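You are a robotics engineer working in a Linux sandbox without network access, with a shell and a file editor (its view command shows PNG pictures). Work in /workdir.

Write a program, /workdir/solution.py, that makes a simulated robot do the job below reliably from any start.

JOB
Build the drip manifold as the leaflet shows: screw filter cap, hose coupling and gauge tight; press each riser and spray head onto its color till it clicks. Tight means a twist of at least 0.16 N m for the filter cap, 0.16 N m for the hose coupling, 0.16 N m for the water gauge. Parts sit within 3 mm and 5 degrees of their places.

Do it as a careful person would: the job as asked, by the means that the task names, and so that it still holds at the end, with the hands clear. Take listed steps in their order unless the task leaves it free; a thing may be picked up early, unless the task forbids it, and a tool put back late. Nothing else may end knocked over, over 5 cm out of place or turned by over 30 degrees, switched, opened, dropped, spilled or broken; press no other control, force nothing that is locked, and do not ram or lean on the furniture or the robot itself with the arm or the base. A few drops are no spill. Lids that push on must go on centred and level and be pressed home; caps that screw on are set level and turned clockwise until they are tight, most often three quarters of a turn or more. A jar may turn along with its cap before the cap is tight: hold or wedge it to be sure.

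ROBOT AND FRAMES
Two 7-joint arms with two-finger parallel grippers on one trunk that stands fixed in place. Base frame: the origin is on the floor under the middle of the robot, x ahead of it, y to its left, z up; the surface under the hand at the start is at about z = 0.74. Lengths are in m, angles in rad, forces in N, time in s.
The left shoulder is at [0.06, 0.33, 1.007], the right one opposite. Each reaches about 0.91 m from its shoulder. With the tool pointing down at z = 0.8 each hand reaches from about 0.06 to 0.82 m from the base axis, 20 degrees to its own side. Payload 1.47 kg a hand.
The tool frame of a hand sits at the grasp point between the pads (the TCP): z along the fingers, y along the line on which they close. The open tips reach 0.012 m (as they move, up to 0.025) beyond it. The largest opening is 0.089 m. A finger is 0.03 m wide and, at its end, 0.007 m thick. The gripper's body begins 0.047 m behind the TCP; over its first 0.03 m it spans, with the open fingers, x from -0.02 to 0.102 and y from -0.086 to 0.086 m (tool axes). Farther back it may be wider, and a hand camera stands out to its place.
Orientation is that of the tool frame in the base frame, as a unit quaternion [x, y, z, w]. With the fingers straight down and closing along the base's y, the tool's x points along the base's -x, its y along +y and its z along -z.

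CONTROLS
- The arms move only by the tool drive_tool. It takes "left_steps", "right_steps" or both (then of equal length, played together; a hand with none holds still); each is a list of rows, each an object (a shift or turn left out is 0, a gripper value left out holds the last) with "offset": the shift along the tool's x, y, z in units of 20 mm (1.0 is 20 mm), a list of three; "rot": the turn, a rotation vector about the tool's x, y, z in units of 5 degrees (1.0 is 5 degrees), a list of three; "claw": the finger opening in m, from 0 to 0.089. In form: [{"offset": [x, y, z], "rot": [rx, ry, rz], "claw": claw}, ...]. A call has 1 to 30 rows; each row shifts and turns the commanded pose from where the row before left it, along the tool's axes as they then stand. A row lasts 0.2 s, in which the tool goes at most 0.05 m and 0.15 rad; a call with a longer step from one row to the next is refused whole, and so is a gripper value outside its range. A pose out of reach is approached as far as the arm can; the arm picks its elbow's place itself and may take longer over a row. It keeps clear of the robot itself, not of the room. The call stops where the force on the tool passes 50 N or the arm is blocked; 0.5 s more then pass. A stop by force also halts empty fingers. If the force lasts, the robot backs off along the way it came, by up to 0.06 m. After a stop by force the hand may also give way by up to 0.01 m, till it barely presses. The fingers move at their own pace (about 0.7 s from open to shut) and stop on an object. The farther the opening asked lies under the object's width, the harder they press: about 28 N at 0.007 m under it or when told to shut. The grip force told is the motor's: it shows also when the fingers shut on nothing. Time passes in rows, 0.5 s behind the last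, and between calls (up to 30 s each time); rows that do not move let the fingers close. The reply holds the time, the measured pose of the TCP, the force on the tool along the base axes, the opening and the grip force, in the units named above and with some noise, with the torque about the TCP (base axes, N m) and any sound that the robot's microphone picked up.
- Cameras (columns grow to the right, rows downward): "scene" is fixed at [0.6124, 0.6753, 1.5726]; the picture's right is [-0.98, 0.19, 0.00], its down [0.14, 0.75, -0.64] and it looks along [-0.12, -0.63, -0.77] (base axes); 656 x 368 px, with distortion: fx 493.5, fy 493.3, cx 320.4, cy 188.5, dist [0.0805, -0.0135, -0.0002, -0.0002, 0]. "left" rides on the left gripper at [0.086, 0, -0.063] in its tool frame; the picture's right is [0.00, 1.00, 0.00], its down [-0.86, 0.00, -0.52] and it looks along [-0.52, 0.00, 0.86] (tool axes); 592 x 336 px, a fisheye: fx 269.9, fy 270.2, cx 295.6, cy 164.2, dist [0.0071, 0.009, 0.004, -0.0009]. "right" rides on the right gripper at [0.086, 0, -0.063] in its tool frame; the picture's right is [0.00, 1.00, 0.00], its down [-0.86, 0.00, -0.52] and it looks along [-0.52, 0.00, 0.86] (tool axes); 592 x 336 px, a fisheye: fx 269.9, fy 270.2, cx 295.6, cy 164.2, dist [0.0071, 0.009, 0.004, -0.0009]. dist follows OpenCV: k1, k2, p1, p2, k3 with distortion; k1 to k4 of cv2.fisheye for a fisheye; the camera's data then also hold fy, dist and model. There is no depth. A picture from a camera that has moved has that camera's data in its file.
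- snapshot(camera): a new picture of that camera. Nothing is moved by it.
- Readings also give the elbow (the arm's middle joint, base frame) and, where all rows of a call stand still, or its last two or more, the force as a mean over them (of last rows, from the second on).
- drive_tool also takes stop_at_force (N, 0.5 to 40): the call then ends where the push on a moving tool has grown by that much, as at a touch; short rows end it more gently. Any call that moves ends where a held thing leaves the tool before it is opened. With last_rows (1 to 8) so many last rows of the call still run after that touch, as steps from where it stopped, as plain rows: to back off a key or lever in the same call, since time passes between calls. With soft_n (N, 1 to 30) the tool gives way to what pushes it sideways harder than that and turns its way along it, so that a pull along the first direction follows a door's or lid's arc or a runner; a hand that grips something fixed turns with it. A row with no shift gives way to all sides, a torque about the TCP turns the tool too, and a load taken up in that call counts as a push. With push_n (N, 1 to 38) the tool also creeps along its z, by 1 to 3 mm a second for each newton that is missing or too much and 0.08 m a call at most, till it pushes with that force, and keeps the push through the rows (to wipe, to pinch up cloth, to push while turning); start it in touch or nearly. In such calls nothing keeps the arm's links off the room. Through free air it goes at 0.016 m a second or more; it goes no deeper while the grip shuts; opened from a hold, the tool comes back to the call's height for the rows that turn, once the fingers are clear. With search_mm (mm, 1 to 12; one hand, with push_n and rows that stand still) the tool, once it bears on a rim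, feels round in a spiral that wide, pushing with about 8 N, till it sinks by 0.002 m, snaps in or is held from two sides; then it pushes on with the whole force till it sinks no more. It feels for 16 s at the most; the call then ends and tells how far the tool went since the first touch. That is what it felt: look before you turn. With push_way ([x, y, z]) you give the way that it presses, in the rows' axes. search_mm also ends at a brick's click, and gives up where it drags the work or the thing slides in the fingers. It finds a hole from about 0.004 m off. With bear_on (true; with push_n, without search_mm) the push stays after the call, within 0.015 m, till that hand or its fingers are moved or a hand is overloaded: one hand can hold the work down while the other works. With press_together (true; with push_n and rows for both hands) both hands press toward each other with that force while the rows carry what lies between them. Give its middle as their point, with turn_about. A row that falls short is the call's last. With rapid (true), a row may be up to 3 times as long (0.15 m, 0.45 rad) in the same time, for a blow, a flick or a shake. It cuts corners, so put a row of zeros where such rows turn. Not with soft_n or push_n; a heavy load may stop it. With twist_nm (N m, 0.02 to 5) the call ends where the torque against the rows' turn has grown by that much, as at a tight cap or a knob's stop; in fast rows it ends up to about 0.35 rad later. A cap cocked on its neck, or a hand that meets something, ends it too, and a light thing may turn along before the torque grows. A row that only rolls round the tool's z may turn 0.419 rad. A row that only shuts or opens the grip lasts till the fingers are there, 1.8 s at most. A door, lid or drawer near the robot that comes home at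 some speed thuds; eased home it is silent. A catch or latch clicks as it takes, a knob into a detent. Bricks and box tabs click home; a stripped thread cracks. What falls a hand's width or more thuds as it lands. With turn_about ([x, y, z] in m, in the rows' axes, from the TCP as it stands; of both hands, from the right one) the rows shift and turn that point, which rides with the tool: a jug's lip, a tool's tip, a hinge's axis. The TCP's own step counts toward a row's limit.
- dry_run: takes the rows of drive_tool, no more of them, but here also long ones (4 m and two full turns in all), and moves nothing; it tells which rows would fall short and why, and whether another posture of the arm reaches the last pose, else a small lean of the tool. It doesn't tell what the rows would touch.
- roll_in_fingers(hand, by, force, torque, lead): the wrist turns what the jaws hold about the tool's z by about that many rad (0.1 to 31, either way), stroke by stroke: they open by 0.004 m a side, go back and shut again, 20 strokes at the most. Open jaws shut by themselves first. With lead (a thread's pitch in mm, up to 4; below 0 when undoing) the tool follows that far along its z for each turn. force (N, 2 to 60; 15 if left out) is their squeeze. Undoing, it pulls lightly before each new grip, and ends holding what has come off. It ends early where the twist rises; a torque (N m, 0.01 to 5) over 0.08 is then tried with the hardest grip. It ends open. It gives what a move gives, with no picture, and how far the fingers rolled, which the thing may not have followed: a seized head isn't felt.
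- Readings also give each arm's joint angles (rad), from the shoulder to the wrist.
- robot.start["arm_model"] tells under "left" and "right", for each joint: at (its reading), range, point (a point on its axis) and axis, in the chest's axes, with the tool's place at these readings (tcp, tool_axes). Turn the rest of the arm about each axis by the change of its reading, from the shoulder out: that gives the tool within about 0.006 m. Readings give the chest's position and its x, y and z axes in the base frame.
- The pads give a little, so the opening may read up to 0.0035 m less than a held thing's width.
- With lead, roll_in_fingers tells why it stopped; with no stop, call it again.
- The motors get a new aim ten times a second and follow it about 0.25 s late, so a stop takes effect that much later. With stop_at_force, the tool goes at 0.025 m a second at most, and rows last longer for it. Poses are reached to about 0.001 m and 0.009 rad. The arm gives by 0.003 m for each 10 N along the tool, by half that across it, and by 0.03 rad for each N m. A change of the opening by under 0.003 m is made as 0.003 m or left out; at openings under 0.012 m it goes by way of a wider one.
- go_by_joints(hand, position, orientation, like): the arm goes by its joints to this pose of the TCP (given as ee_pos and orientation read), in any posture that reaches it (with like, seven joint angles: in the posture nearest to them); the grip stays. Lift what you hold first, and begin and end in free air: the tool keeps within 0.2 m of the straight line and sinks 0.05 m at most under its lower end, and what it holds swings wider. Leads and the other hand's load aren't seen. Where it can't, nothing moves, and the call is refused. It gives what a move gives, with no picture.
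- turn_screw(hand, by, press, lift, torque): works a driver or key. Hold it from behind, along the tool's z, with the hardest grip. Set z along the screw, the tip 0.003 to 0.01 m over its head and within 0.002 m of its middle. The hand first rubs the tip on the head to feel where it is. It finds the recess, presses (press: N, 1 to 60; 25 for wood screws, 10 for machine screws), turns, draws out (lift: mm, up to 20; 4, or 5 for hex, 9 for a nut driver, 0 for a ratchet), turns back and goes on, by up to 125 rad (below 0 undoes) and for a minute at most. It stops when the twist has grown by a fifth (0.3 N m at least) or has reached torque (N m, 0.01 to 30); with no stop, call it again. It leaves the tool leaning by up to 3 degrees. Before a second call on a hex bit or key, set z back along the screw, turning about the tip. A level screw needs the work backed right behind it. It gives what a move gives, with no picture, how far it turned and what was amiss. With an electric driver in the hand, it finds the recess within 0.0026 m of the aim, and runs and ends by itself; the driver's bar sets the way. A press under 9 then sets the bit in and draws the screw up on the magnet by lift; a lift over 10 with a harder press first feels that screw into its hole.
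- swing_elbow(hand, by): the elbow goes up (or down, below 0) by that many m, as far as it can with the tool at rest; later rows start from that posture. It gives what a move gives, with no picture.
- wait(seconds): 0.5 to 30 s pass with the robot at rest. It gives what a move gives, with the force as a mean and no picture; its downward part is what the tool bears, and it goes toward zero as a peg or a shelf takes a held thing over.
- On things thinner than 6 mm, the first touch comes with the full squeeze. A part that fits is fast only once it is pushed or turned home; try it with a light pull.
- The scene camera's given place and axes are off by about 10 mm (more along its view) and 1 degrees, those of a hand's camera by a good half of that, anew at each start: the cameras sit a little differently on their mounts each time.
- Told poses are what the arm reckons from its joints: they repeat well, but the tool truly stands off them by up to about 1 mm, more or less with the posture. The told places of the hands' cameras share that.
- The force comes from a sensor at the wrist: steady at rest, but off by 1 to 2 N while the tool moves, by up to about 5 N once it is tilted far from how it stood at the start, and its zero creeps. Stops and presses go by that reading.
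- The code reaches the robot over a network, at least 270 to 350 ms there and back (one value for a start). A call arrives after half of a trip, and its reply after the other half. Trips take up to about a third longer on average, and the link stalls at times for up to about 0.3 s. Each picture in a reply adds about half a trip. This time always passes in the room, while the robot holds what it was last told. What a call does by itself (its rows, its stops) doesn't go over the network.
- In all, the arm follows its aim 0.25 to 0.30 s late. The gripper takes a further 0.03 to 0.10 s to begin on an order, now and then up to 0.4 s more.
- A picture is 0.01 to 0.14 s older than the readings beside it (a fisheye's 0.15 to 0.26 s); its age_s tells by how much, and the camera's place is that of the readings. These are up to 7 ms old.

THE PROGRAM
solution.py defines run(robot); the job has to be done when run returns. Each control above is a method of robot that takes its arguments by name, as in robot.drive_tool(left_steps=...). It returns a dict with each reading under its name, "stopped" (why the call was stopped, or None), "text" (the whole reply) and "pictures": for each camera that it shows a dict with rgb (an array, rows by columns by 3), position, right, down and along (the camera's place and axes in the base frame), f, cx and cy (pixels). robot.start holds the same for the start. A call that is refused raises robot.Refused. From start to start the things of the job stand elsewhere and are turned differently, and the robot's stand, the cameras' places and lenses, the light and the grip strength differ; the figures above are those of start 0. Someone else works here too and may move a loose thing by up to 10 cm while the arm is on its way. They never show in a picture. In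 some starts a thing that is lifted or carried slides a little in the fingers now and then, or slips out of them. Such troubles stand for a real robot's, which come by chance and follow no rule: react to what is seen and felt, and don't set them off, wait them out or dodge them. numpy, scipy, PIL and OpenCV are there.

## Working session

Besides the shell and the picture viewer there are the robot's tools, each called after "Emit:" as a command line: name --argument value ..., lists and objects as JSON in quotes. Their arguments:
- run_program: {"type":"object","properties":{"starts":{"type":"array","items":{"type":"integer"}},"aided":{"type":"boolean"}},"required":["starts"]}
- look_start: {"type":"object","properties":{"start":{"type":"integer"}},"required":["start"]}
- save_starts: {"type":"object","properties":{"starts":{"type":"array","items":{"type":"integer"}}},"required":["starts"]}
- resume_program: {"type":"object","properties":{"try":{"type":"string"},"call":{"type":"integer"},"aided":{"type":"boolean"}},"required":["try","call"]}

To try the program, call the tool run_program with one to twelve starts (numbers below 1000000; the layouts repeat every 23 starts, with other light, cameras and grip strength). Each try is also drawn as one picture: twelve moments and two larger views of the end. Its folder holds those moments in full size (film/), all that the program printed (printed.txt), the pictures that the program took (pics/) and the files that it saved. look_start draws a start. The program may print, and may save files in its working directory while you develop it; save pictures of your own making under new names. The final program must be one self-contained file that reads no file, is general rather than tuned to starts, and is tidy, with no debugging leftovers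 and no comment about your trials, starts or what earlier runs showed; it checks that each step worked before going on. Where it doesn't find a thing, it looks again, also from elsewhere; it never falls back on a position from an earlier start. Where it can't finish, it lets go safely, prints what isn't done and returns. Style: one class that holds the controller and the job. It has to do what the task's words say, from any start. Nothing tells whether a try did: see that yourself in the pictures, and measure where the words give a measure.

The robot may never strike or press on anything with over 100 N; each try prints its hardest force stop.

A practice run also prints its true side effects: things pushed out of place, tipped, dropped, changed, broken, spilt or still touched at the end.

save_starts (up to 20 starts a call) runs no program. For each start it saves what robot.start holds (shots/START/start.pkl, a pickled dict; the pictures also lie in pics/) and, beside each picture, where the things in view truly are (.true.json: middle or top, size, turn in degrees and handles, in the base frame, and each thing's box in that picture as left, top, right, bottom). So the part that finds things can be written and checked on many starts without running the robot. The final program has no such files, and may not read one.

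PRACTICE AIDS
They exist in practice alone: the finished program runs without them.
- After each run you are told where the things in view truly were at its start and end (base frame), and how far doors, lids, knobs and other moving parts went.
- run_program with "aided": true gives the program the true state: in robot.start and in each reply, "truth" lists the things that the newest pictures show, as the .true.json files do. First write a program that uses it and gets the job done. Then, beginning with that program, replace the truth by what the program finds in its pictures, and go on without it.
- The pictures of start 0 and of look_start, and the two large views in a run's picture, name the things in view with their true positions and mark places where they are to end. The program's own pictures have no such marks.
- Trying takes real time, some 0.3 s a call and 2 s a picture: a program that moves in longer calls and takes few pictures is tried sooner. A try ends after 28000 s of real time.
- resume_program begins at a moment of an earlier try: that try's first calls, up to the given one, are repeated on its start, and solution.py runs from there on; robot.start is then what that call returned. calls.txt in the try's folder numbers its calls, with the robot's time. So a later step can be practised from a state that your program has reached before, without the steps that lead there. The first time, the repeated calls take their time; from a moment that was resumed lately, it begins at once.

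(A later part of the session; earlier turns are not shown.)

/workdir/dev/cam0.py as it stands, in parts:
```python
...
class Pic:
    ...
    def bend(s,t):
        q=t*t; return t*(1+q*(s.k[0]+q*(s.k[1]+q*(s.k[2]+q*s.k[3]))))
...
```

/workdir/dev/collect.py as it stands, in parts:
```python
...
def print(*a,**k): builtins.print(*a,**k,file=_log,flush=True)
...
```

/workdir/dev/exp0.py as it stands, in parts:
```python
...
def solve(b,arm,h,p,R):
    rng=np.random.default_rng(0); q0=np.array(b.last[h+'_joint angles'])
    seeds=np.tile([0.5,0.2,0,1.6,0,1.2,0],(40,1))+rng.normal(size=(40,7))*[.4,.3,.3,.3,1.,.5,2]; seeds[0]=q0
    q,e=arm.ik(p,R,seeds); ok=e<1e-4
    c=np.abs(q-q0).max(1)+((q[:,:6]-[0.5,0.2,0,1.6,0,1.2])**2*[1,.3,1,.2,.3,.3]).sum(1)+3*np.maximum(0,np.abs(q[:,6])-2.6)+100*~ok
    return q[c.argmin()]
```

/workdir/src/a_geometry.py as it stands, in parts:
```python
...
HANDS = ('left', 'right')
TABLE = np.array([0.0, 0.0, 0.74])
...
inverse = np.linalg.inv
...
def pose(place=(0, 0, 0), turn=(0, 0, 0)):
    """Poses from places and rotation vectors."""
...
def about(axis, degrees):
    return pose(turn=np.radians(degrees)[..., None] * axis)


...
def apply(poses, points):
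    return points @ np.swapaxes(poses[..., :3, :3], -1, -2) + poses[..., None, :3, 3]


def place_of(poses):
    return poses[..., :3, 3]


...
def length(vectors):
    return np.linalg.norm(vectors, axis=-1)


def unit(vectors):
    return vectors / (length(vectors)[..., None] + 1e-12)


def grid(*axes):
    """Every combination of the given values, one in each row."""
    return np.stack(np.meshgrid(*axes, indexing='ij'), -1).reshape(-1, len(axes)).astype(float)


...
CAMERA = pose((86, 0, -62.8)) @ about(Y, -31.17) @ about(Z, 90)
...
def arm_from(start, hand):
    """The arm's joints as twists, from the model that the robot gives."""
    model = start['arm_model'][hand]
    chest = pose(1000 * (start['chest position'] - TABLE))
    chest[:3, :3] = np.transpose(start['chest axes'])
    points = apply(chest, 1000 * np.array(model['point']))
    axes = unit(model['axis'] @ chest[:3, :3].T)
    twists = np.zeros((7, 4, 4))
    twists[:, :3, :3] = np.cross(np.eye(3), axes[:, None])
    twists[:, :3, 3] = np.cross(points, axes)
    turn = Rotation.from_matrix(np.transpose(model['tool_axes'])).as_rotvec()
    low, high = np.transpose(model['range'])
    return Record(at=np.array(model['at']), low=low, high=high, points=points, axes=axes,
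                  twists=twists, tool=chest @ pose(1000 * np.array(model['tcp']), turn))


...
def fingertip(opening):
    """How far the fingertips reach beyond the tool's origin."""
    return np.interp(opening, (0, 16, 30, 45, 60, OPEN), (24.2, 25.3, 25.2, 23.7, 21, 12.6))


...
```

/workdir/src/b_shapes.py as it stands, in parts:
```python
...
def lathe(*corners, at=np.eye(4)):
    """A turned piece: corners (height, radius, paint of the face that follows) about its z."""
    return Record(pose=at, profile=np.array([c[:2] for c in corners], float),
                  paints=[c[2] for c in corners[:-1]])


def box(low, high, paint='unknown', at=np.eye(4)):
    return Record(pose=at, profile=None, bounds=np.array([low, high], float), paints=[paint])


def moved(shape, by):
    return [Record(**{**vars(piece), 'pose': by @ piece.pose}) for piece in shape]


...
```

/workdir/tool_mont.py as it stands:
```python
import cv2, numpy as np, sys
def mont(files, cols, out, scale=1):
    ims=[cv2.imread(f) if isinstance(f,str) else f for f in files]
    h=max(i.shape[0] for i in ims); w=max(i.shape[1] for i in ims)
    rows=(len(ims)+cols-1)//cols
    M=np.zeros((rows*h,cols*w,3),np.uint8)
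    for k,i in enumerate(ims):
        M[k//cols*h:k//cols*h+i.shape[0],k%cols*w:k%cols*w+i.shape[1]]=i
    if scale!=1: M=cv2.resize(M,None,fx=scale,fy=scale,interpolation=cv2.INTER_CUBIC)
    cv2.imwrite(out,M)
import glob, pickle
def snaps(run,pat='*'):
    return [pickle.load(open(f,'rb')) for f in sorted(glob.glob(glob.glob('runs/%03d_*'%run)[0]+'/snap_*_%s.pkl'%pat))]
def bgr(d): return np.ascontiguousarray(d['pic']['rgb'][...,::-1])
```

Emit:
run_program --starts '[115,120,125,128,131,137]' --aided true

```text
start 115: the program ran to its end; ended at 82 s after 49 calls; force stops 0; side effects: none; picture: runs/015_start115/film.png
truly, at the start (base frame, m): drip manifold middle [0.683, -0.013, 0.78], turned -135.0 degrees; filter screen middle [0.607, 0.037, 0.763], turned 178.0 degrees; filter cap middle [0.767, 0.223, 0.754], turned -107.0 degrees; hose coupling middle [0.682, 0.242, 0.753], turned 143.0 degrees; water gauge middle [0.503, 0.082, 0.759], turned 14.0 degrees; red riser middle [0.509, -0.045, 0.748], turned -133.0 degrees; red spray head middle [0.367, -0.039, 0.748], turned 33.0 degrees; yellow riser middle [0.498, -0.231, 0.787], turned -141.0 degrees; yellow spray head middle [0.591, 0.138, 0.748], turned -113.0 degrees; green riser middle [0.396, -0.105, 0.795], turned -141.0 degrees; green spray head middle [0.327, -0.08, 0.748], turned 26.0 degrees; blue riser middle [0.464, -0.189, 0.802], turned -141.0 degrees; blue spray head middle [0.543, -0.319, 0.748], turned -50.0 degrees; riser block middle [0.447, -0.168, 0.749], turned -141.0 degrees; manifold leaflet middle [0.787, -0.13, 0.873], turned -135.0 degrees
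truly, at the end (base frame, m): drip manifold middle [0.683, -0.013, 0.78], turned -135.0 degrees; filter screen middle [0.607, 0.037, 0.763], turned 178.0 degrees; filter cap middle [0.767, 0.223, 0.754], turned -107.0 degrees; hose coupling middle [0.682, 0.242, 0.753], turned 143.0 degrees; water gauge middle [0.503, 0.082, 0.759], turned 14.0 degrees; red riser middle [0.509, -0.045, 0.748], turned -133.0 degrees; red spray head middle [0.367, -0.039, 0.748], turned 33.0 degrees; yellow riser middle [0.498, -0.231, 0.787], turned -141.0 degrees; yellow spray head middle [0.591, 0.138, 0.748], turned -113.0 degrees; green riser middle [0.396, -0.105, 0.795], turned -141.0 degrees; green spray head middle [0.327, -0.08, 0.748], turned 26.0 degrees; blue riser middle [0.464, -0.189, 0.802], turned -141.0 degrees; blue spray head middle [0.543, -0.319, 0.748], turned -50.0 degrees

start 120: the program ran to its end; ended at 94 s after 50 calls; force stops 0; side effects: none; picture: runs/015_start120/film.png
truly, at the start (base frame, m): drip manifold middle [0.639, 0.129, 0.78], turned -91.0 degrees; filter screen middle [0.535, 0.14, 0.763], turned 92.0 degrees; filter cap middle [0.479, 0.374, 0.754], turned -48.0 degrees; hose coupling middle [0.478, 0.301, 0.753], turned 69.0 degrees; water gauge middle [0.673, 0.366, 0.759], turned 167.0 degrees; red riser middle [0.751, -0.191, 0.748], turned -106.0 degrees; red spray head middle [0.529, 0.041, 0.748], turned 67.0 degrees; yellow riser middle [0.651, -0.147, 0.787], turned -90.0 degrees; yellow spray head middle [0.527, -0.071, 0.748], turned 26.0 degrees; green riser middle [0.489, -0.147, 0.795], turned -90.0 degrees; green spray head middle [0.463, 0.098, 0.748], turned -8.0 degrees; blue riser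 middle [0.597, -0.147, 0.802], turned -90.0 degrees; blue spray head middle [0.717, -0.144, 0.748], turned -96.0 degrees; gauge block middle [0.505, 0.22, 0.748], turned -90.0 degrees; riser block middle [0.57, -0.147, 0.749], turned -90.0 degrees
truly, at the end (base frame, m): drip manifold middle [0.639, 0.129, 0.78], turned -91.0 degrees; filter screen middle [0.535, 0.14, 0.763], turned 92.0 degrees; filter cap middle [0.479, 0.374, 0.754], turned -48.0 degrees; hose coupling middle [0.478, 0.301, 0.753], turned 69.0 degrees; water gauge middle [0.673, 0.366, 0.759], turned 167.0 degrees; red riser middle [0.751, -0.191, 0.748], turned -106.0 degrees; red spray head middle [0.529, 0.041, 0.748], turned 67.0 degrees; yellow riser middle [0.651, -0.147, 0.787], turned -90.0 degrees; yellow spray head middle [0.527, -0.071, 0.748], turned 26.0 degrees; green riser middle [0.489, -0.147, 0.795], turned -90.0 degrees; green spray head middle [0.463, 0.098, 0.748], turned -8.0 degrees; blue riser middle [0.597, -0.147, 0.802], turned -90.0 degrees; blue spray head middle [0.717, -0.144, 0.748], turned -96.0 degrees; thumb nut middle [0.49, 0.563, 0.747], turned -90.0 degrees; thumb nut middle [0.56, 0.583, 0.747], turned -90.0 degrees

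start 125: the program ran to its end; ended at 91 s after 50 calls; force stops 0; side effects: none; picture: runs/015_start125/film.png
truly, at the start (base frame, m): drip manifold middle [0.625, 0.081, 0.78], turned -89.0 degrees; filter screen middle [0.457, 0.107, 0.763], turned -37.0 degrees; filter cap middle [0.574, 0.454, 0.754], turned 112.0 degrees; hose coupling middle [0.472, 0.05, 0.753], turned 75.0 degrees; water gauge middle [0.651, 0.306, 0.759], turned 21.0 degrees; red riser middle [0.607, -0.207, 0.748], turned -114.0 degrees; red spray head middle [0.527, 0.103, 0.748], turned 49.0 degrees; yellow riser middle [0.651, -0.147, 0.787], turned -90.0 degrees; yellow spray head middle [0.536, -0.076, 0.748], turned -54.0 degrees; green riser middle [0.489, -0.147, 0.795], turned -90.0 degrees; green spray head middle [0.49, 0.305, 0.748], turned 48.0 degrees; blue riser middle [0.597, -0.147, 0.802], turned -90.0 degrees; blue spray head middle [0.534, -0.015, 0.748], turned 104.0 degrees; riser block middle [0.57, -0.147, 0.749], turned -90.0 degrees; gauge block middle [0.505, 0.22, 0.748], turned -90.0 degrees
truly, at the end (base frame, m): drip manifold middle [0.625, 0.081, 0.78], turned -89.0 degrees; filter screen middle [0.457, 0.107, 0.763], turned -37.0 degrees; filter cap middle [0.574, 0.454, 0.754], turned 112.0 degrees; hose coupling middle [0.472, 0.05, 0.753], turned 75.0 degrees; water gauge middle [0.651, 0.306, 0.759], turned 21.0 degrees; red riser middle [0.607, -0.207, 0.748], turned -114.0 degrees; red spray head middle [0.527, 0.103, 0.748], turned 49.0 degrees; yellow riser middle [0.651, -0.147, 0.787], turned -90.0 degrees; yellow spray head middle [0.536, -0.076, 0.748], turned -54.0 degrees; green riser middle [0.489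, -0.147, 0.795], turned -90.0 degrees; green spray head middle [0.49, 0.305, 0.748], turned 48.0 degrees; blue riser middle [0.597, -0.147, 0.802], turned -90.0 degrees; blue spray head middle [0.534, -0.015, 0.748], turned 104.0 degrees

start 128: the program ran to its end; ended at 70 s after 48 calls; force stops 0; side effects: none; picture: runs/015_start128/film.png
truly, at the start (base frame, m): drip manifold middle [0.605, 0.001, 0.78], turned -90.0 degrees; filter screen middle [0.764, 0.319, 0.763], turned -133.0 degrees; filter cap middle [0.46, 0.218, 0.754], turned 80.0 degrees; hose coupling middle [0.612, 0.294, 0.753], turned 72.0 degrees; water gauge middle [0.637, 0.386, 0.759], turned 133.0 degrees; red riser middle [0.517, -0.145, 0.748], turned 145.0 degrees; red spray head middle [0.439, 0.036, 0.748], turned -99.0 degrees; yellow riser middle [0.623, -0.26, 0.787], turned -85.0 degrees; yellow spray head middle [0.47, -0.189, 0.748], turned 15.0 degrees; green riser middle [0.462, -0.275, 0.795], turned -85.0 degrees; green spray head middle [0.482, 0.01, 0.748], turned 5.0 degrees; blue riser middle [0.569, -0.265, 0.802], turned -85.0 degrees; blue spray head middle [0.806, -0.278, 0.748], turned -143.0 degrees; gauge block middle [0.505, 0.12, 0.748], turned -90.0 degrees; riser block middle [0.542, -0.268, 0.749], turned -85.0 degrees; manifold leaflet middle [0.794, -0.027, 0.873], turned -90.0 degrees
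truly, at the end (base frame, m): drip manifold middle [0.605, 0.001, 0.78], turned -90.0 degrees; filter screen middle [0.764, 0.319, 0.763], turned -133.0 degrees; filter cap middle [0.46, 0.218, 0.754], turned 80.0 degrees; hose coupling middle [0.612, 0.294, 0.753], turned 72.0 degrees; water gauge middle [0.637, 0.386, 0.759], turned 133.0 degrees; red riser middle [0.517, -0.145, 0.748], turned 145.0 degrees; red spray head middle [0.439, 0.036, 0.748], turned -99.0 degrees; yellow riser middle [0.623, -0.26, 0.787], turned -85.0 degrees; yellow spray head middle [0.47, -0.189, 0.748], turned 15.0 degrees; green riser middle [0.462, -0.275, 0.795], turned -85.0 degrees; green spray head middle [0.482, 0.01, 0.748], turned 5.0 degrees; blue riser middle [0.569, -0.265, 0.802], turned -85.0 degrees; blue spray head middle [0.806, -0.278, 0.748], turned -143.0 degrees; end cap middle [0.47, 0.55, 0.747], turned -90.0 degrees; thumb nut middle [0.49, 0.463, 0.747], turned -90.0 degrees; thumb nut middle [0.56, 0.483, 0.747], turned -90.0 degrees

start 131: the program ran to its end; ended at 96 s after 50 calls; force stops 0; side effects: none; picture: runs/015_start131/film.png
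truly, at the start (base frame, m): drip manifold middle [0.705, 0.112, 0.78], turned -86.0 degrees; filter screen middle [0.785, 0.39, 0.763], turned 135.0 degrees; filter cap middle [0.619, 0.356, 0.754], turned 130.0 degrees; hose coupling middle [0.544, -0.018, 0.753], turned 171.0 degrees; water gauge middle [0.587, 0.276, 0.759], turned -38.0 degrees; red riser middle [0.591, -0.161, 0.748], turned -63.0 degrees; red spray head middle [0.595, 0.08, 0.748], turned -72.0 degrees; yellow riser middle [0.829, -0.144, 0.787], turned -90.0 degrees; yellow spray head middle [0.602, 0.01, 0.748], turned -166.0 degrees; green riser middle [0.667, -0.143, 0.795], turned -90.0 degrees; green spray head middle [0.567, 0.177, 0.748], turned 3.0 degrees; blue riser middle [0.775, -0.144, 0.802], turned -90.0 degrees; blue spray head middle [0.591, 0.138, 0.748], turned 68.0 degrees; gauge block middle [0.592, 0.238, 0.748], turned -103.0 degrees; riser block middle [0.748, -0.144, 0.749], turned -90.0 degrees
truly, at the end (base frame, m): drip manifold middle [0.705, 0.112, 0.78], turned -86.0 degrees; filter screen middle [0.785, 0.39, 0.763], turned 135.0 degrees; filter cap middle [0.619, 0.356, 0.754], turned 130.0 degrees; hose coupling middle [0.544, -0.018, 0.753], turned 171.0 degrees; water gauge middle [0.587, 0.276, 0.759], turned -38.0 degrees; red riser middle [0.591, -0.161, 0.748], turned -63.0 degrees; red spray head middle [0.595, 0.08, 0.748], turned -72.0 degrees; yellow riser middle [0.829, -0.144, 0.787], turned -90.0 degrees; yellow spray head middle [0.602, 0.01, 0.748], turned -166.0 degrees; green riser middle [0.667, -0.143, 0.795], turned -90.0 degrees; green spray head middle [0.567, 0.177, 0.748], turned 3.0 degrees; blue riser middle [0.775, -0.144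, 0.802], turned -90.0 degrees; blue spray head middle [0.591, 0.138, 0.748], turned 68.0 degrees

start 137: the program ran to its end; ended at 93 s after 50 calls; force stops 0; side effects: none; picture: runs/015_start137/film.png
truly, at the start (base frame, m): drip manifold middle [0.607, 0.13, 0.78], turned -94.0 degrees; filter screen middle [0.68, 0.36, 0.763], turned 96.0 degrees; filter cap middle [0.471, 0.366, 0.754], turned -111.0 degrees; hose coupling middle [0.503, 0.084, 0.753], turned 127.0 degrees; water gauge middle [0.684, 0.422, 0.759], turned -95.0 degrees; red riser middle [0.503, -0.022, 0.748], turned -42.0 degrees; red spray head middle [0.436, 0.11, 0.748], turned -54.0 degrees; yellow riser middle [0.687, -0.149, 0.787], turned -87.0 degrees; yellow spray head middle [0.556, 0.404, 0.748], turned 84.0 degrees; green riser middle [0.525, -0.157, 0.795], turned -87.0 degrees; green spray head middle [0.443, -0.174, 0.748], turned -33.0 degrees; blue riser middle [0.633, -0.152, 0.802], turned -87.0 degrees; blue spray head middle [0.563, -0.084, 0.748], turned 73.0 degrees; gauge block middle [0.505, 0.22, 0.748], turned -90.0 degrees; riser block middle [0.606, -0.153, 0.749], turned -87.0 degrees; manifold leaflet middle [0.786, 0.108, 0.873], turned -91.0 degrees
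truly, at the end (base frame, m): drip manifold middle [0.607, 0.13, 0.78], turned -94.0 degrees; filter screen middle [0.68, 0.36, 0.763], turned 96.0 degrees; filter cap middle [0.471, 0.366, 0.754], turned -111.0 degrees; hose coupling middle [0.503, 0.084, 0.753], turned 127.0 degrees; water gauge middle [0.684, 0.422, 0.759], turned -95.0 degrees; red riser middle [0.503, -0.022, 0.748], turned -42.0 degrees; red spray head middle [0.436, 0.11, 0.748], turned -54.0 degrees; yellow riser middle [0.687, -0.149, 0.787], turned -87.0 degrees; yellow spray head middle [0.556, 0.404, 0.748], turned 84.0 degrees; green riser middle [0.525, -0.157, 0.795], turned -87.0 degrees; green spray head middle [0.443, -0.174, 0.748], turned -33.0 degrees; blue riser middle [0.633, -0.152, 0.802], turned -87.0 degrees; blue spray head middle [0.563, -0.084, 0.748], turned 73.0 degrees
```

```bash
cd /workdir; grep -h "FAILED\|short\|parked\|Error" runs/015*/log.txt | cut -c1-250
```

```text
parked [290.5 477.4 330. ] [ 0.38 -0.91 -0.57  2.31 -0.44  1.65 -1.6 ] 42.8
parked [ 290.2 -479.2  329.1] [ 1.77  0.85 -2.64  2.33  0.37  1.59 -2.59] 81.6
parked [289.2 478.3 329.8] [ 0.17 -0.83 -0.46  2.33 -0.34  1.58 -1.74] 57.8
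parked [ 289.3 -478.1  327.3] [ 0.51 -0.99 -0.62  2.31 -0.51  1.7  -1.51] 94.0
parked [288.7 477.3 328.4] [ 0.23 -0.86 -0.5   2.33 -0.37  1.6  -1.7 ] 56.8
parked [ 287.6 -477.2  327. ] [ 0.45 -0.97 -0.6   2.33 -0.48  1.68 -1.55] 90.8
parked [289.8 478.6 330.2] [ 0.53 -1.   -0.63  2.3  -0.52  1.72 -1.5 ] 36.8
parked [ 290.1 -478.8  331.1] [ 0.59 -1.03 -0.64  2.29 -0.55  1.75 -1.46] 69.8
parked [290.6 479.7 331.1] [ 0.51 -0.98 -0.62  2.3  -0.51  1.71 -1.52] 58.5
parked [ 291.3 -479.1  331.2] [ 0.45 -0.94 -0.6   2.3  -0.47  1.68 -1.56] 95.5
parked [289.4 479.2 328.7] [ 0.48 -0.98 -0.61  2.32 -0.5   1.69 -1.53] 57.9
parked [ 289.7 -478.1  331.1] [ 0.39 -0.93 -0.57  2.31 -0.45  1.66 -1.59] 92.7
```

```bash
cd /workdir; cat > src/c_vision.py <<'E'

# ---------------------------------------------------------------- pictures and colours

WOOD = np.array([1.2, 1.0, 0.76])
SHADES = {
    'wood': WOOD,
    'shaded wood': 0.6 * WOOD,
    'board': (0.95, 0.60, 0.33),
    'board side': (0.50, 0.27, 0.13),
    'red': (1.00, 0.17, 0.20),
    'pale red': (1.15, 0.38, 0.40),
    'orange': (1.30, 0.62, 0.22),
    'brass': (0.85, 0.60, 0.12),
    'yellow': (1.20, 1.00, 0.20),
    'green': (0.28, 0.72, 0.36),
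    'blue': (0.24, 0.42, 0.95),
    'black': (0.15, 0.15, 0.15),
    'slate': (0.42, 0.44, 0.47),
    'grey': (0.75, 0.78, 0.82),
    'white': (1.25, 1.25, 1.20),
}
PAINTS = {
    'unknown': (),
    'wood': ('wood', 'shaded wood'),
    'board': ('board', 'board side'),
    'red': ('red', 'pale red'),
    'orange': ('orange',),
    'brass': ('brass', 'yellow', 'board side'),
    'yellow': ('yellow', 'brass'),
    'green': ('green',),
    'blue': ('blue',),
    'black': ('black', 'slate'),
    'grey': ('slate', 'grey'),
    'white': ('white', 'grey'),
}
PAINT_NUMBER = {name: k for k, name in enumerate(PAINTS)}
MIXTURES = np.array([[shade in shades for shade in SHADES] for shades in PAINTS.values()], np.float32)


def tone(colours):
    """Hue, saturation and brightness in units in which the shades lie about evenly apart."""
    total = colours.sum(-1, keepdims=True)
    return np.concatenate([(colours - total / 3) / (total + 0.25) / 0.04, np.log(total + 0.3) / 0.3], -1)


SHADE_TONES = tone(np.array(list(SHADES.values()), np.float32))


def shades_of(colours):
    """For each colour, the share that every shade has in it."""
    fit = tone(colours) @ SHADE_TONES.T - 0.5 * (SHADE_TONES ** 2).sum(1)
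    shares = np.exp(fit - fit.max(-1, keepdims=True))
    return shares / shares.sum(-1, keepdims=True)


def picture_from(data, hand, opening):
    """A picture with its lens, the told pose of its camera, and gains that even out the light."""
    rgb = np.ascontiguousarray(data['rgb'])
    pixels = rgb[::4, ::4].reshape(-1, 3).astype(float)
    ratios = pixels / (pixels[:, 1:2] + 1)
    wood = pixels[(np.abs(ratios - WOOD) < 0.12).all(1) & (pixels[:, 1] > 70) & (pixels[:, 0] < 252)]
    if len(wood) < 100:
        wood = 180 * WOOD[None]
    gains = WOOD / np.median(wood / wood[:, 1:2], 0) / np.percentile(wood[:, 1], 60)
    turn = Rotation.from_matrix(np.transpose([data['right'], data['down'], data['along']]))
    told = pose(1000 * (data['position'] - TABLE), turn.as_rotvec())
    return Record(rgb=rgb, gains=gains.astype(np.float32), hand=hand, opening=opening, told=told,
                  camera=told, tool=told @ inverse(CAMERA), bend=np.array(data['dist']),
                  focal=np.array([data['f'], data['fy']]), middle=np.array([data['cx'], data['cy']]))


def project(picture, points):
    """Where points, given in the camera's axes, fall in a fisheye picture."""
    off = np.hypot(points[..., 0], points[..., 1]) + 1e-9
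    angle = np.minimum(np.arctan2(off, points[..., 2]), 1.5)
    bent = angle * np.polyval([*picture.bend[::-1], 1], angle ** 2)
    return points[..., :2] * (bent / off)[..., None] * picture.focal + picture.middle


def in_view(picture, pixels, border=2):
    size = np.array(picture.rgb.shape[1::-1])
    inside = ((pixels > border) & (pixels < size - 1 - border)).all(-1)
    return inside & (length(pixels - picture.middle) < 295 - border)


def colours_at(picture, pixels):
    """The evened colours at a two-dimensional array of pixel positions."""
    return cv2.remap(picture.rgb, pixels.astype(np.float32), None, cv2.INTER_LINEAR) * picture.gains


def finger_shape(opening):
    inner, tip, shape = opening / 2, fingertip(opening), []
    for at in about(Z, (0, 180)):
        shape += [box((-16, inner + 0.7, tip - 12), (16, inner + 9, tip + 1.5), at=at),
                  box((-16, inner + 0.7, tip - 45), (16, inner + 17, tip - 8), at=at),
                  box((-17, inner - 8, -80), (17, inner + 40, tip - 38), at=at)]
    return shape


# ---------------------------------------------------------------- matching shapes with pictures

def cast(shape, eye, ways):
    """For rays from the eye, the distance to the nearest face of the shape, and its paint."""
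    nearest, paint = np.full(len(ways), np.inf), np.zeros(len(ways), int)
    for piece in shape:
        turn = piece.pose[:3, :3]
        start, way = (eye - place_of(piece.pose)) @ turn, ways @ turn + 1e-12
        if piece.profile is None:
            walls = (piece.bounds[:, None] - start) / way
            near, far = walls.min(0).max(1), walls.max(0).min(1)
            hits = np.where((near < far) & (near > 0), near, np.inf)[:, None]
        else:
            (low, radius), (rise, swell) = piece.profile[:-1].T, np.diff(piece.profile, axis=0).T
            rise = np.where(rise == 0, 0.02, rise)
            width, growth = radius + swell / rise * (start[2] - low), swell / rise * way[:, 2:]
            a = (way[:, :2] ** 2).sum(1, keepdims=True) - growth ** 2
            b = way[:, :2] @ start[:2, None] - width * growth
            gap = b ** 2 - a * (start[:2] @ start[:2] - width ** 2)
            root = np.sqrt(np.maximum(gap, 0))
            both = np.array([-b - root, -b + root]) / a
            share = (start[2] + both * way[:, 2:] - low) / rise
            hits = np.where((gap > 0) & (share >= 0) & (share <= 1) & (both > 0), both, np.inf).min(0)
        distance = hits.min(1)
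        closer = distance < nearest
        nearest[closer] = distance[closer]
        paint[closer] = np.array([PAINT_NUMBER[name] for name in piece.paints])[hits.argmin(1)[closer]]
    return nearest, paint


def edges_of(piece, eye):
    """Points and directions along every line of the piece that may show as an edge."""
    if piece.profile is None:
        corners = grid(*piece.bounds.T)
        lines = [(corners[k], corners[k + bit]) for k in range(8) for bit in (1, 2, 4) if not k & bit]
        points, ways, spacing = [], [], 12
    else:
        x, y, height = apply(inverse(piece.pose), eye[None])[0]
        facing, away = np.arctan2(y, x), np.hypot(x, y) + 1e-9
        lines, points, ways, spacing = [], [], [], 2.5
        for level, radius in piece.profile[piece.profile[:, 1] > 0]:
            angles = np.linspace(0, 2 * np.pi, int(min(2.4 * radius + 4, 44)), endpoint=False)
            out = np.stack([np.cos(angles), np.sin(angles), 0 * angles], 1)
            points.append(radius * out + level * Z)
            ways.append(out[:, [1, 0, 2]] * (-1, 1, 0))
        for (low, radius), (high, top) in zip(piece.profile, piece.profile[1:]):
            cosine = (radius + (top - radius) / (high - low + 1e-9) * (height - low)) / away
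            if high > low and abs(cosine) < 1:
                for angle in facing + np.arccos(cosine) * np.array([-1, 1]):
                    out = np.array([np.cos(angle), np.sin(angle), 0])
                    lines.append((radius * out + low * Z, top * out + high * Z))
    for begin, end in lines:
        count = int(min(length(end - begin) / spacing + 0.5, 20))
        points.append(begin + (np.arange(count)[:, None] + 0.5) / max(count, 1) * (end - begin))
        ways.append(np.repeat([end - begin], count, 0))
    return apply(piece.pose, np.vstack(points)), np.vstack(ways) @ piece.pose[:3, :3].T


def outline(shape, seen_at, picture, in_the_way=(), border=6):
    """The edges between paints that a shape shows when it stands at this pose before the camera."""
    eye = place_of(inverse(seen_at))
    points, ways = map(np.vstack, zip(*(edges_of(piece, eye) for piece in shape)))
    pixels = project(picture, apply(seen_at, points))
    keep = in_view(picture, pixels, border)
    points, ways, pixels = points[keep], ways[keep], pixels[keep]
    aside = 0.3 * unit(np.cross(ways, points - eye))
    depths, paints = (np.reshape(answer, (2, -1)) for answer in cast(
        shape, eye, unit(np.vstack([points - aside, points + aside]) - eye)))
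    distance = length(points - eye)
    keep = (paints[0] != paints[1]) & (np.abs(depths.min(0) - distance) < 4)
    blockers = moved(finger_shape(picture.opening), inverse(picture.camera) @ picture.tool)
    blockers += moved(in_the_way, inverse(picture.camera))
    keep[keep] = cast(blockers, np.zeros(3), unit(apply(seen_at, points[keep])))[0] > distance[keep]
    points, pixels, paints = points[keep], pixels[keep], paints[:, keep]
    along = unit(project(picture, apply(seen_at, points + 0.3 * unit(ways[keep]))) - pixels)
    normals = along[:, ::-1] * (1, -1)
    beside = project(picture, apply(seen_at, points + aside[keep])) - pixels
    normals *= np.sign((normals * beside).sum(1))[:, None]
    change = (MIXTURES[paints[1]] - MIXTURES[paints[0]]) / np.maximum((paints > 0).sum(0), 1)[:, None]
    return Record(points=points, pixels=pixels, normals=normals, change=change)


def search_edges(picture, edges, reach):
    """How far along its normal each edge is found, and how well the colours there bear it out."""
    steps = np.arange(-2 * reach - 3, 2 * reach + 4) / 2
    colours = colours_at(picture, edges.pixels[:, None] + steps[:, None] * edges.normals[:, None])
    side = np.einsum('nms,ns->nm', shades_of(colours), edges.change)
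    support = np.maximum(side[:, 6:] - side[:, :-6], 0)
    slope = length(colours[:, 2:] - colours[:, :-2])
    best = (support * slope[:, 2:-2] * np.exp(-(steps[3:-3] / reach) ** 2)).argmax(1)
    rows = np.arange(len(best))
    before, peak, after = (slope[rows, best + k] for k in (1, 2, 3))
    fine = np.clip((after - before) / np.maximum(2 * peak - before - after, 1e-3) / 4, -0.5, 0.5)
    return steps[best + 3] + fine, support[rows, best]


def align(shape, pictures, seen_at, spread, reaches=(4, 2, 2), in_the_way=()):
    """Fit numbers, expected within the spread round zero, so that the shape matches the pictures.

    seen_at(numbers, picture) is the shape's pose before that picture's camera. Returns the numbers
    and a score from 0 to 1: the share of the shape's edges that the pictures show in place.
    """
    spread = np.asarray(spread, float)
    numbers, score = np.zeros(len(spread)), 0.0
    for reach in reaches:
        effects, misses, weights = [], [], []
        for picture in pictures:
            poses = seen_at(numbers + np.vstack([0 * spread, 0.01 * np.diag(spread)]), picture)
            edges = outline(shape, poses[0], picture, in_the_way, reach + 2)
            if len(edges.points) >= 8:
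                shifts = project(picture, apply(poses[1:], edges.points)) - edges.pixels
                effects.append(100 * (shifts * edges.normals).sum(2).T)
                miss, weight = search_edges(picture, edges, reach)
                misses.append(miss)
                weights.append(weight)
        if not effects:
            return numbers, 0.0
        effect, miss, weight = map(np.concatenate, (effects, misses, weights))
        left = miss
        for scale in np.geomspace(reach, max(reach / 5, 0.5), 5):
            trust = effect.T * weight / (1 + (left / scale) ** 2)
            step = np.linalg.solve(trust @ effect + np.eye(len(spread)), trust @ miss - numbers / spread)
            left = miss - effect @ step
        numbers = numbers + step * spread
        score = (weight * np.exp(-(left / 1.5) ** 2)).sum() / (len(weight) + 5)
    return numbers, score

E
cat > src/b2_parts.py <<'E'

COLOURS = ('red', 'yellow', 'green', 'blue')
SOCKETS = dict(zip(COLOURS, (39.5, 76.5, 113.5, 150.5)))
SOCKET_TOP = 61.5
MANIFOLD = [
    box((-180, -45, 0), (180, 45, 18), 'board'),
    lathe((-170, 0, 'grey'), (-170, 14, 'grey'), (170, 14, 'grey'), (170, 0), at=pose(31 * Z) @ about(Y, 90)),
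    lathe((18, 13.5, 'grey'), (60.5, 13.5, 'grey'), (60.5, 9.7, 'grey'), (72, 9.7, 'grey'), (72, 0), at=pose(-150 * X)),
    lathe((18, 21, 'black'), (69, 21, 'black'), (69, 16.5, 'black'), (80, 16.5, 'black'), (80, 0), at=pose(-85 * X)),
    lathe((31, 11, 'grey'), (64, 11, 'grey'), (64, 0), at=pose(-15 * X)),
    *(lathe((31, 10.2, 'grey'), (56.5, 10.2, colour), (SOCKET_TOP, 10.2, colour), (SOCKET_TOP, 6.3, 'grey'), (50, 6.3, 'grey'), (50, 0),
            at=pose(x * X)) for colour, x in SOCKETS.items()),
]
E
cat > dev/off.py <<'E'
import glob,json,pickle,time
for f in ('a_geometry','b_shapes','b2_parts','c_vision'): exec(open(f'src/{f}.py').read())
from tool_mont import mont
np.set_printoptions(linewidth=200,suppress=True,precision=2)
RUNS=sorted(glob.glob('runs/01[45]_*'))
def load(run):
    meta=json.load(open(run+'/meta.json')); files=[f for f in sorted(glob.glob(run+'/pics/*.png')) if '/000_' not in f]; P=[]; T={}
    for f,m in zip(files,meta):
        d=json.load(open(f[:-3]+'json')); d['rgb']=cv2.imread(f)[...,::-1]; d['position']=np.array(d['position'])
        p=picture_from(d,m['hand'],m['opening']); p.tag=m['tag']; P.append(p)
        for t in m['truth']: T[t['name']]=t
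    return P,T
def starts(run):
    P=[]
    for h in HANDS:
        d=json.load(open(f'{run}/pics/000_{h}.json')); d['rgb']=cv2.imread(f'{run}/pics/000_{h}.png')[...,::-1]; P.append(picture_from(d,h,88.7))
    return P
def tpose(t): return pose((*(1000*np.array(t['centre'][:2])),0))@about(Z,t['yaw'])
def draw(picture,shape,at,k=4,roi=None,in_the_way=(),size=None):
    e=outline(shape,inverse(picture.camera)@at,picture,in_the_way)
    im=np.clip(picture.rgb*picture.gains*175,0,255).astype(np.uint8)[...,::-1]
    if not len(e.points): return np.zeros((50,50,3),np.uint8)
    lo=e.pixels.min(0)-8; hi=e.pixels.max(0)+8
    if roi is not None: c=project(picture,apply(inverse(picture.camera)@at,np.array([roi[0]],float)))[0]; lo=c-roi[1]; hi=c+roi[1]
    if size: c=(lo+hi)/2; r=(hi-lo).max()/2; lo=c-r; hi=c+r; k=size/(2*r)
    out=cv2.warpAffine(np.ascontiguousarray(im),np.array([[k,0,-k*lo[0]],[0,k,-k*lo[1]]]),tuple(int(round(v)) for v in (hi-lo)*k),flags=cv2.INTER_CUBIC)
    miss,w=search_edges(picture,e,2)
    for u,ww in zip(e.pixels,w): cv2.circle(out,tuple(int(round(v*8)) for v in (u-lo)*k),9,(255,255,255) if ww>.4 else (255,0,255),-1,cv2.LINE_AA,3)
    return out
E
cat > /tmp/a.py <<'E'
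exec(open('dev/off.py').read())
ims=[]
for run in RUNS:
    P,T=load(run); base=tpose(T['drip manifold']); t=time.time()
    def seen(x,p):
        k=4+6*HANDS.index(p.hand)
        return inverse(p.told@pose(x[:,k:k+3],x[:,k+3:k+6]))@base@pose(x[:,:3],x[:,3:4]*Z)
    x,s=align(MANIFOLD,P,seen,[5,5,2,.03]+[4,4,6,.012,.012,.012]*2,(10,6,3,2,2))
    print(run[-8:],round(s,2),x[:3],np.degrees(x[3]).round(2),'L',x[4:7],np.degrees(x[7:10]),'R',x[10:13],np.degrees(x[13:16]),round(time.time()-t,1))
    for p in P: k=4+6*HANDS.index(p.hand); p.camera=p.told@pose(x[k:k+3],x[k+3:k+6])
    base=base@pose(x[:3],x[3]*Z); pickle.dump((base,[p.camera for p in P]),open('/tmp/cal_%s.pkl'%run[-3:],'wb'))
    if run==RUNS[0]: ims=[draw(P[i],MANIFOLD,base,4,((0,0,50),np.array([220,60]))) for i in (1,4,7)]
mont(ims,1,'v/a.png')
E
./py /tmp/a.py
```

```text
start100 0.41 [0.58 0.23 0.72] -0.47 L [-1.42 -5.61 -6.22] [ 0.23  0.63 -0.46] R [1.23 7.97 0.8 ] [0.63 0.12 0.86] 0.5
start103 0.38 [ 0.94 -0.11 -1.05] 0.07 L [1.19 0.67 6.57] [ 0.36 -0.32 -0.48] R [-4.17  1.76 -0.69] [ 0.    0.3  -0.24] 0.5
start115 0.39 [ 0.06  0.15 -1.03] -0.0 L [ 1.18 -0.41  6.22] [-0.3   0.46 -0.23] R [ 2.53 -4.06 -9.6 ] [ 0.23 -0.06 -0.27] 0.6
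start120 0.42 [-0.05 -0.67 -0.69] 0.14 L [-4.85  7.02  3.13] [-0.21 -0.27 -0.05] R [-0.02  3.57 10.92] [ 0.3  -0.04 -0.02] 0.6
start125 0.37 [ 1.36  0.58 -0.79] 0.26 L [ 0.15 -2.48  4.89] [-0.29  0.16  0.23] R [ 2.47 -3.91 13.49] [-0.52 -0.12  0.75] 0.6
start128 0.42 [ 1.31  0.36 -0.75] -0.11 L [ 5.57 -2.36  4.04] [ 0.01 -0.06 -0.04] R [-4.54  0.74 -4.41] [ 0.08 -0.29  0.2 ] 0.6
start131 0.42 [ 1.39 -0.01 -1.38] 0.45 L [-5.55  2.36  1.87] [ 0.28 -0.03 -0.28] R [ 3.42 -0.35 -5.52] [-0.14 -0.05 -0.35] 0.6
start137 0.4 [ 0.86 -0.18 -1.17] -0.21 L [-1.63  3.43 -6.48] [-0.43 -0.14 -0.32] R [ 1.7  -0.31 -1.39] [0.09 0.12 0.09] 0.6
```

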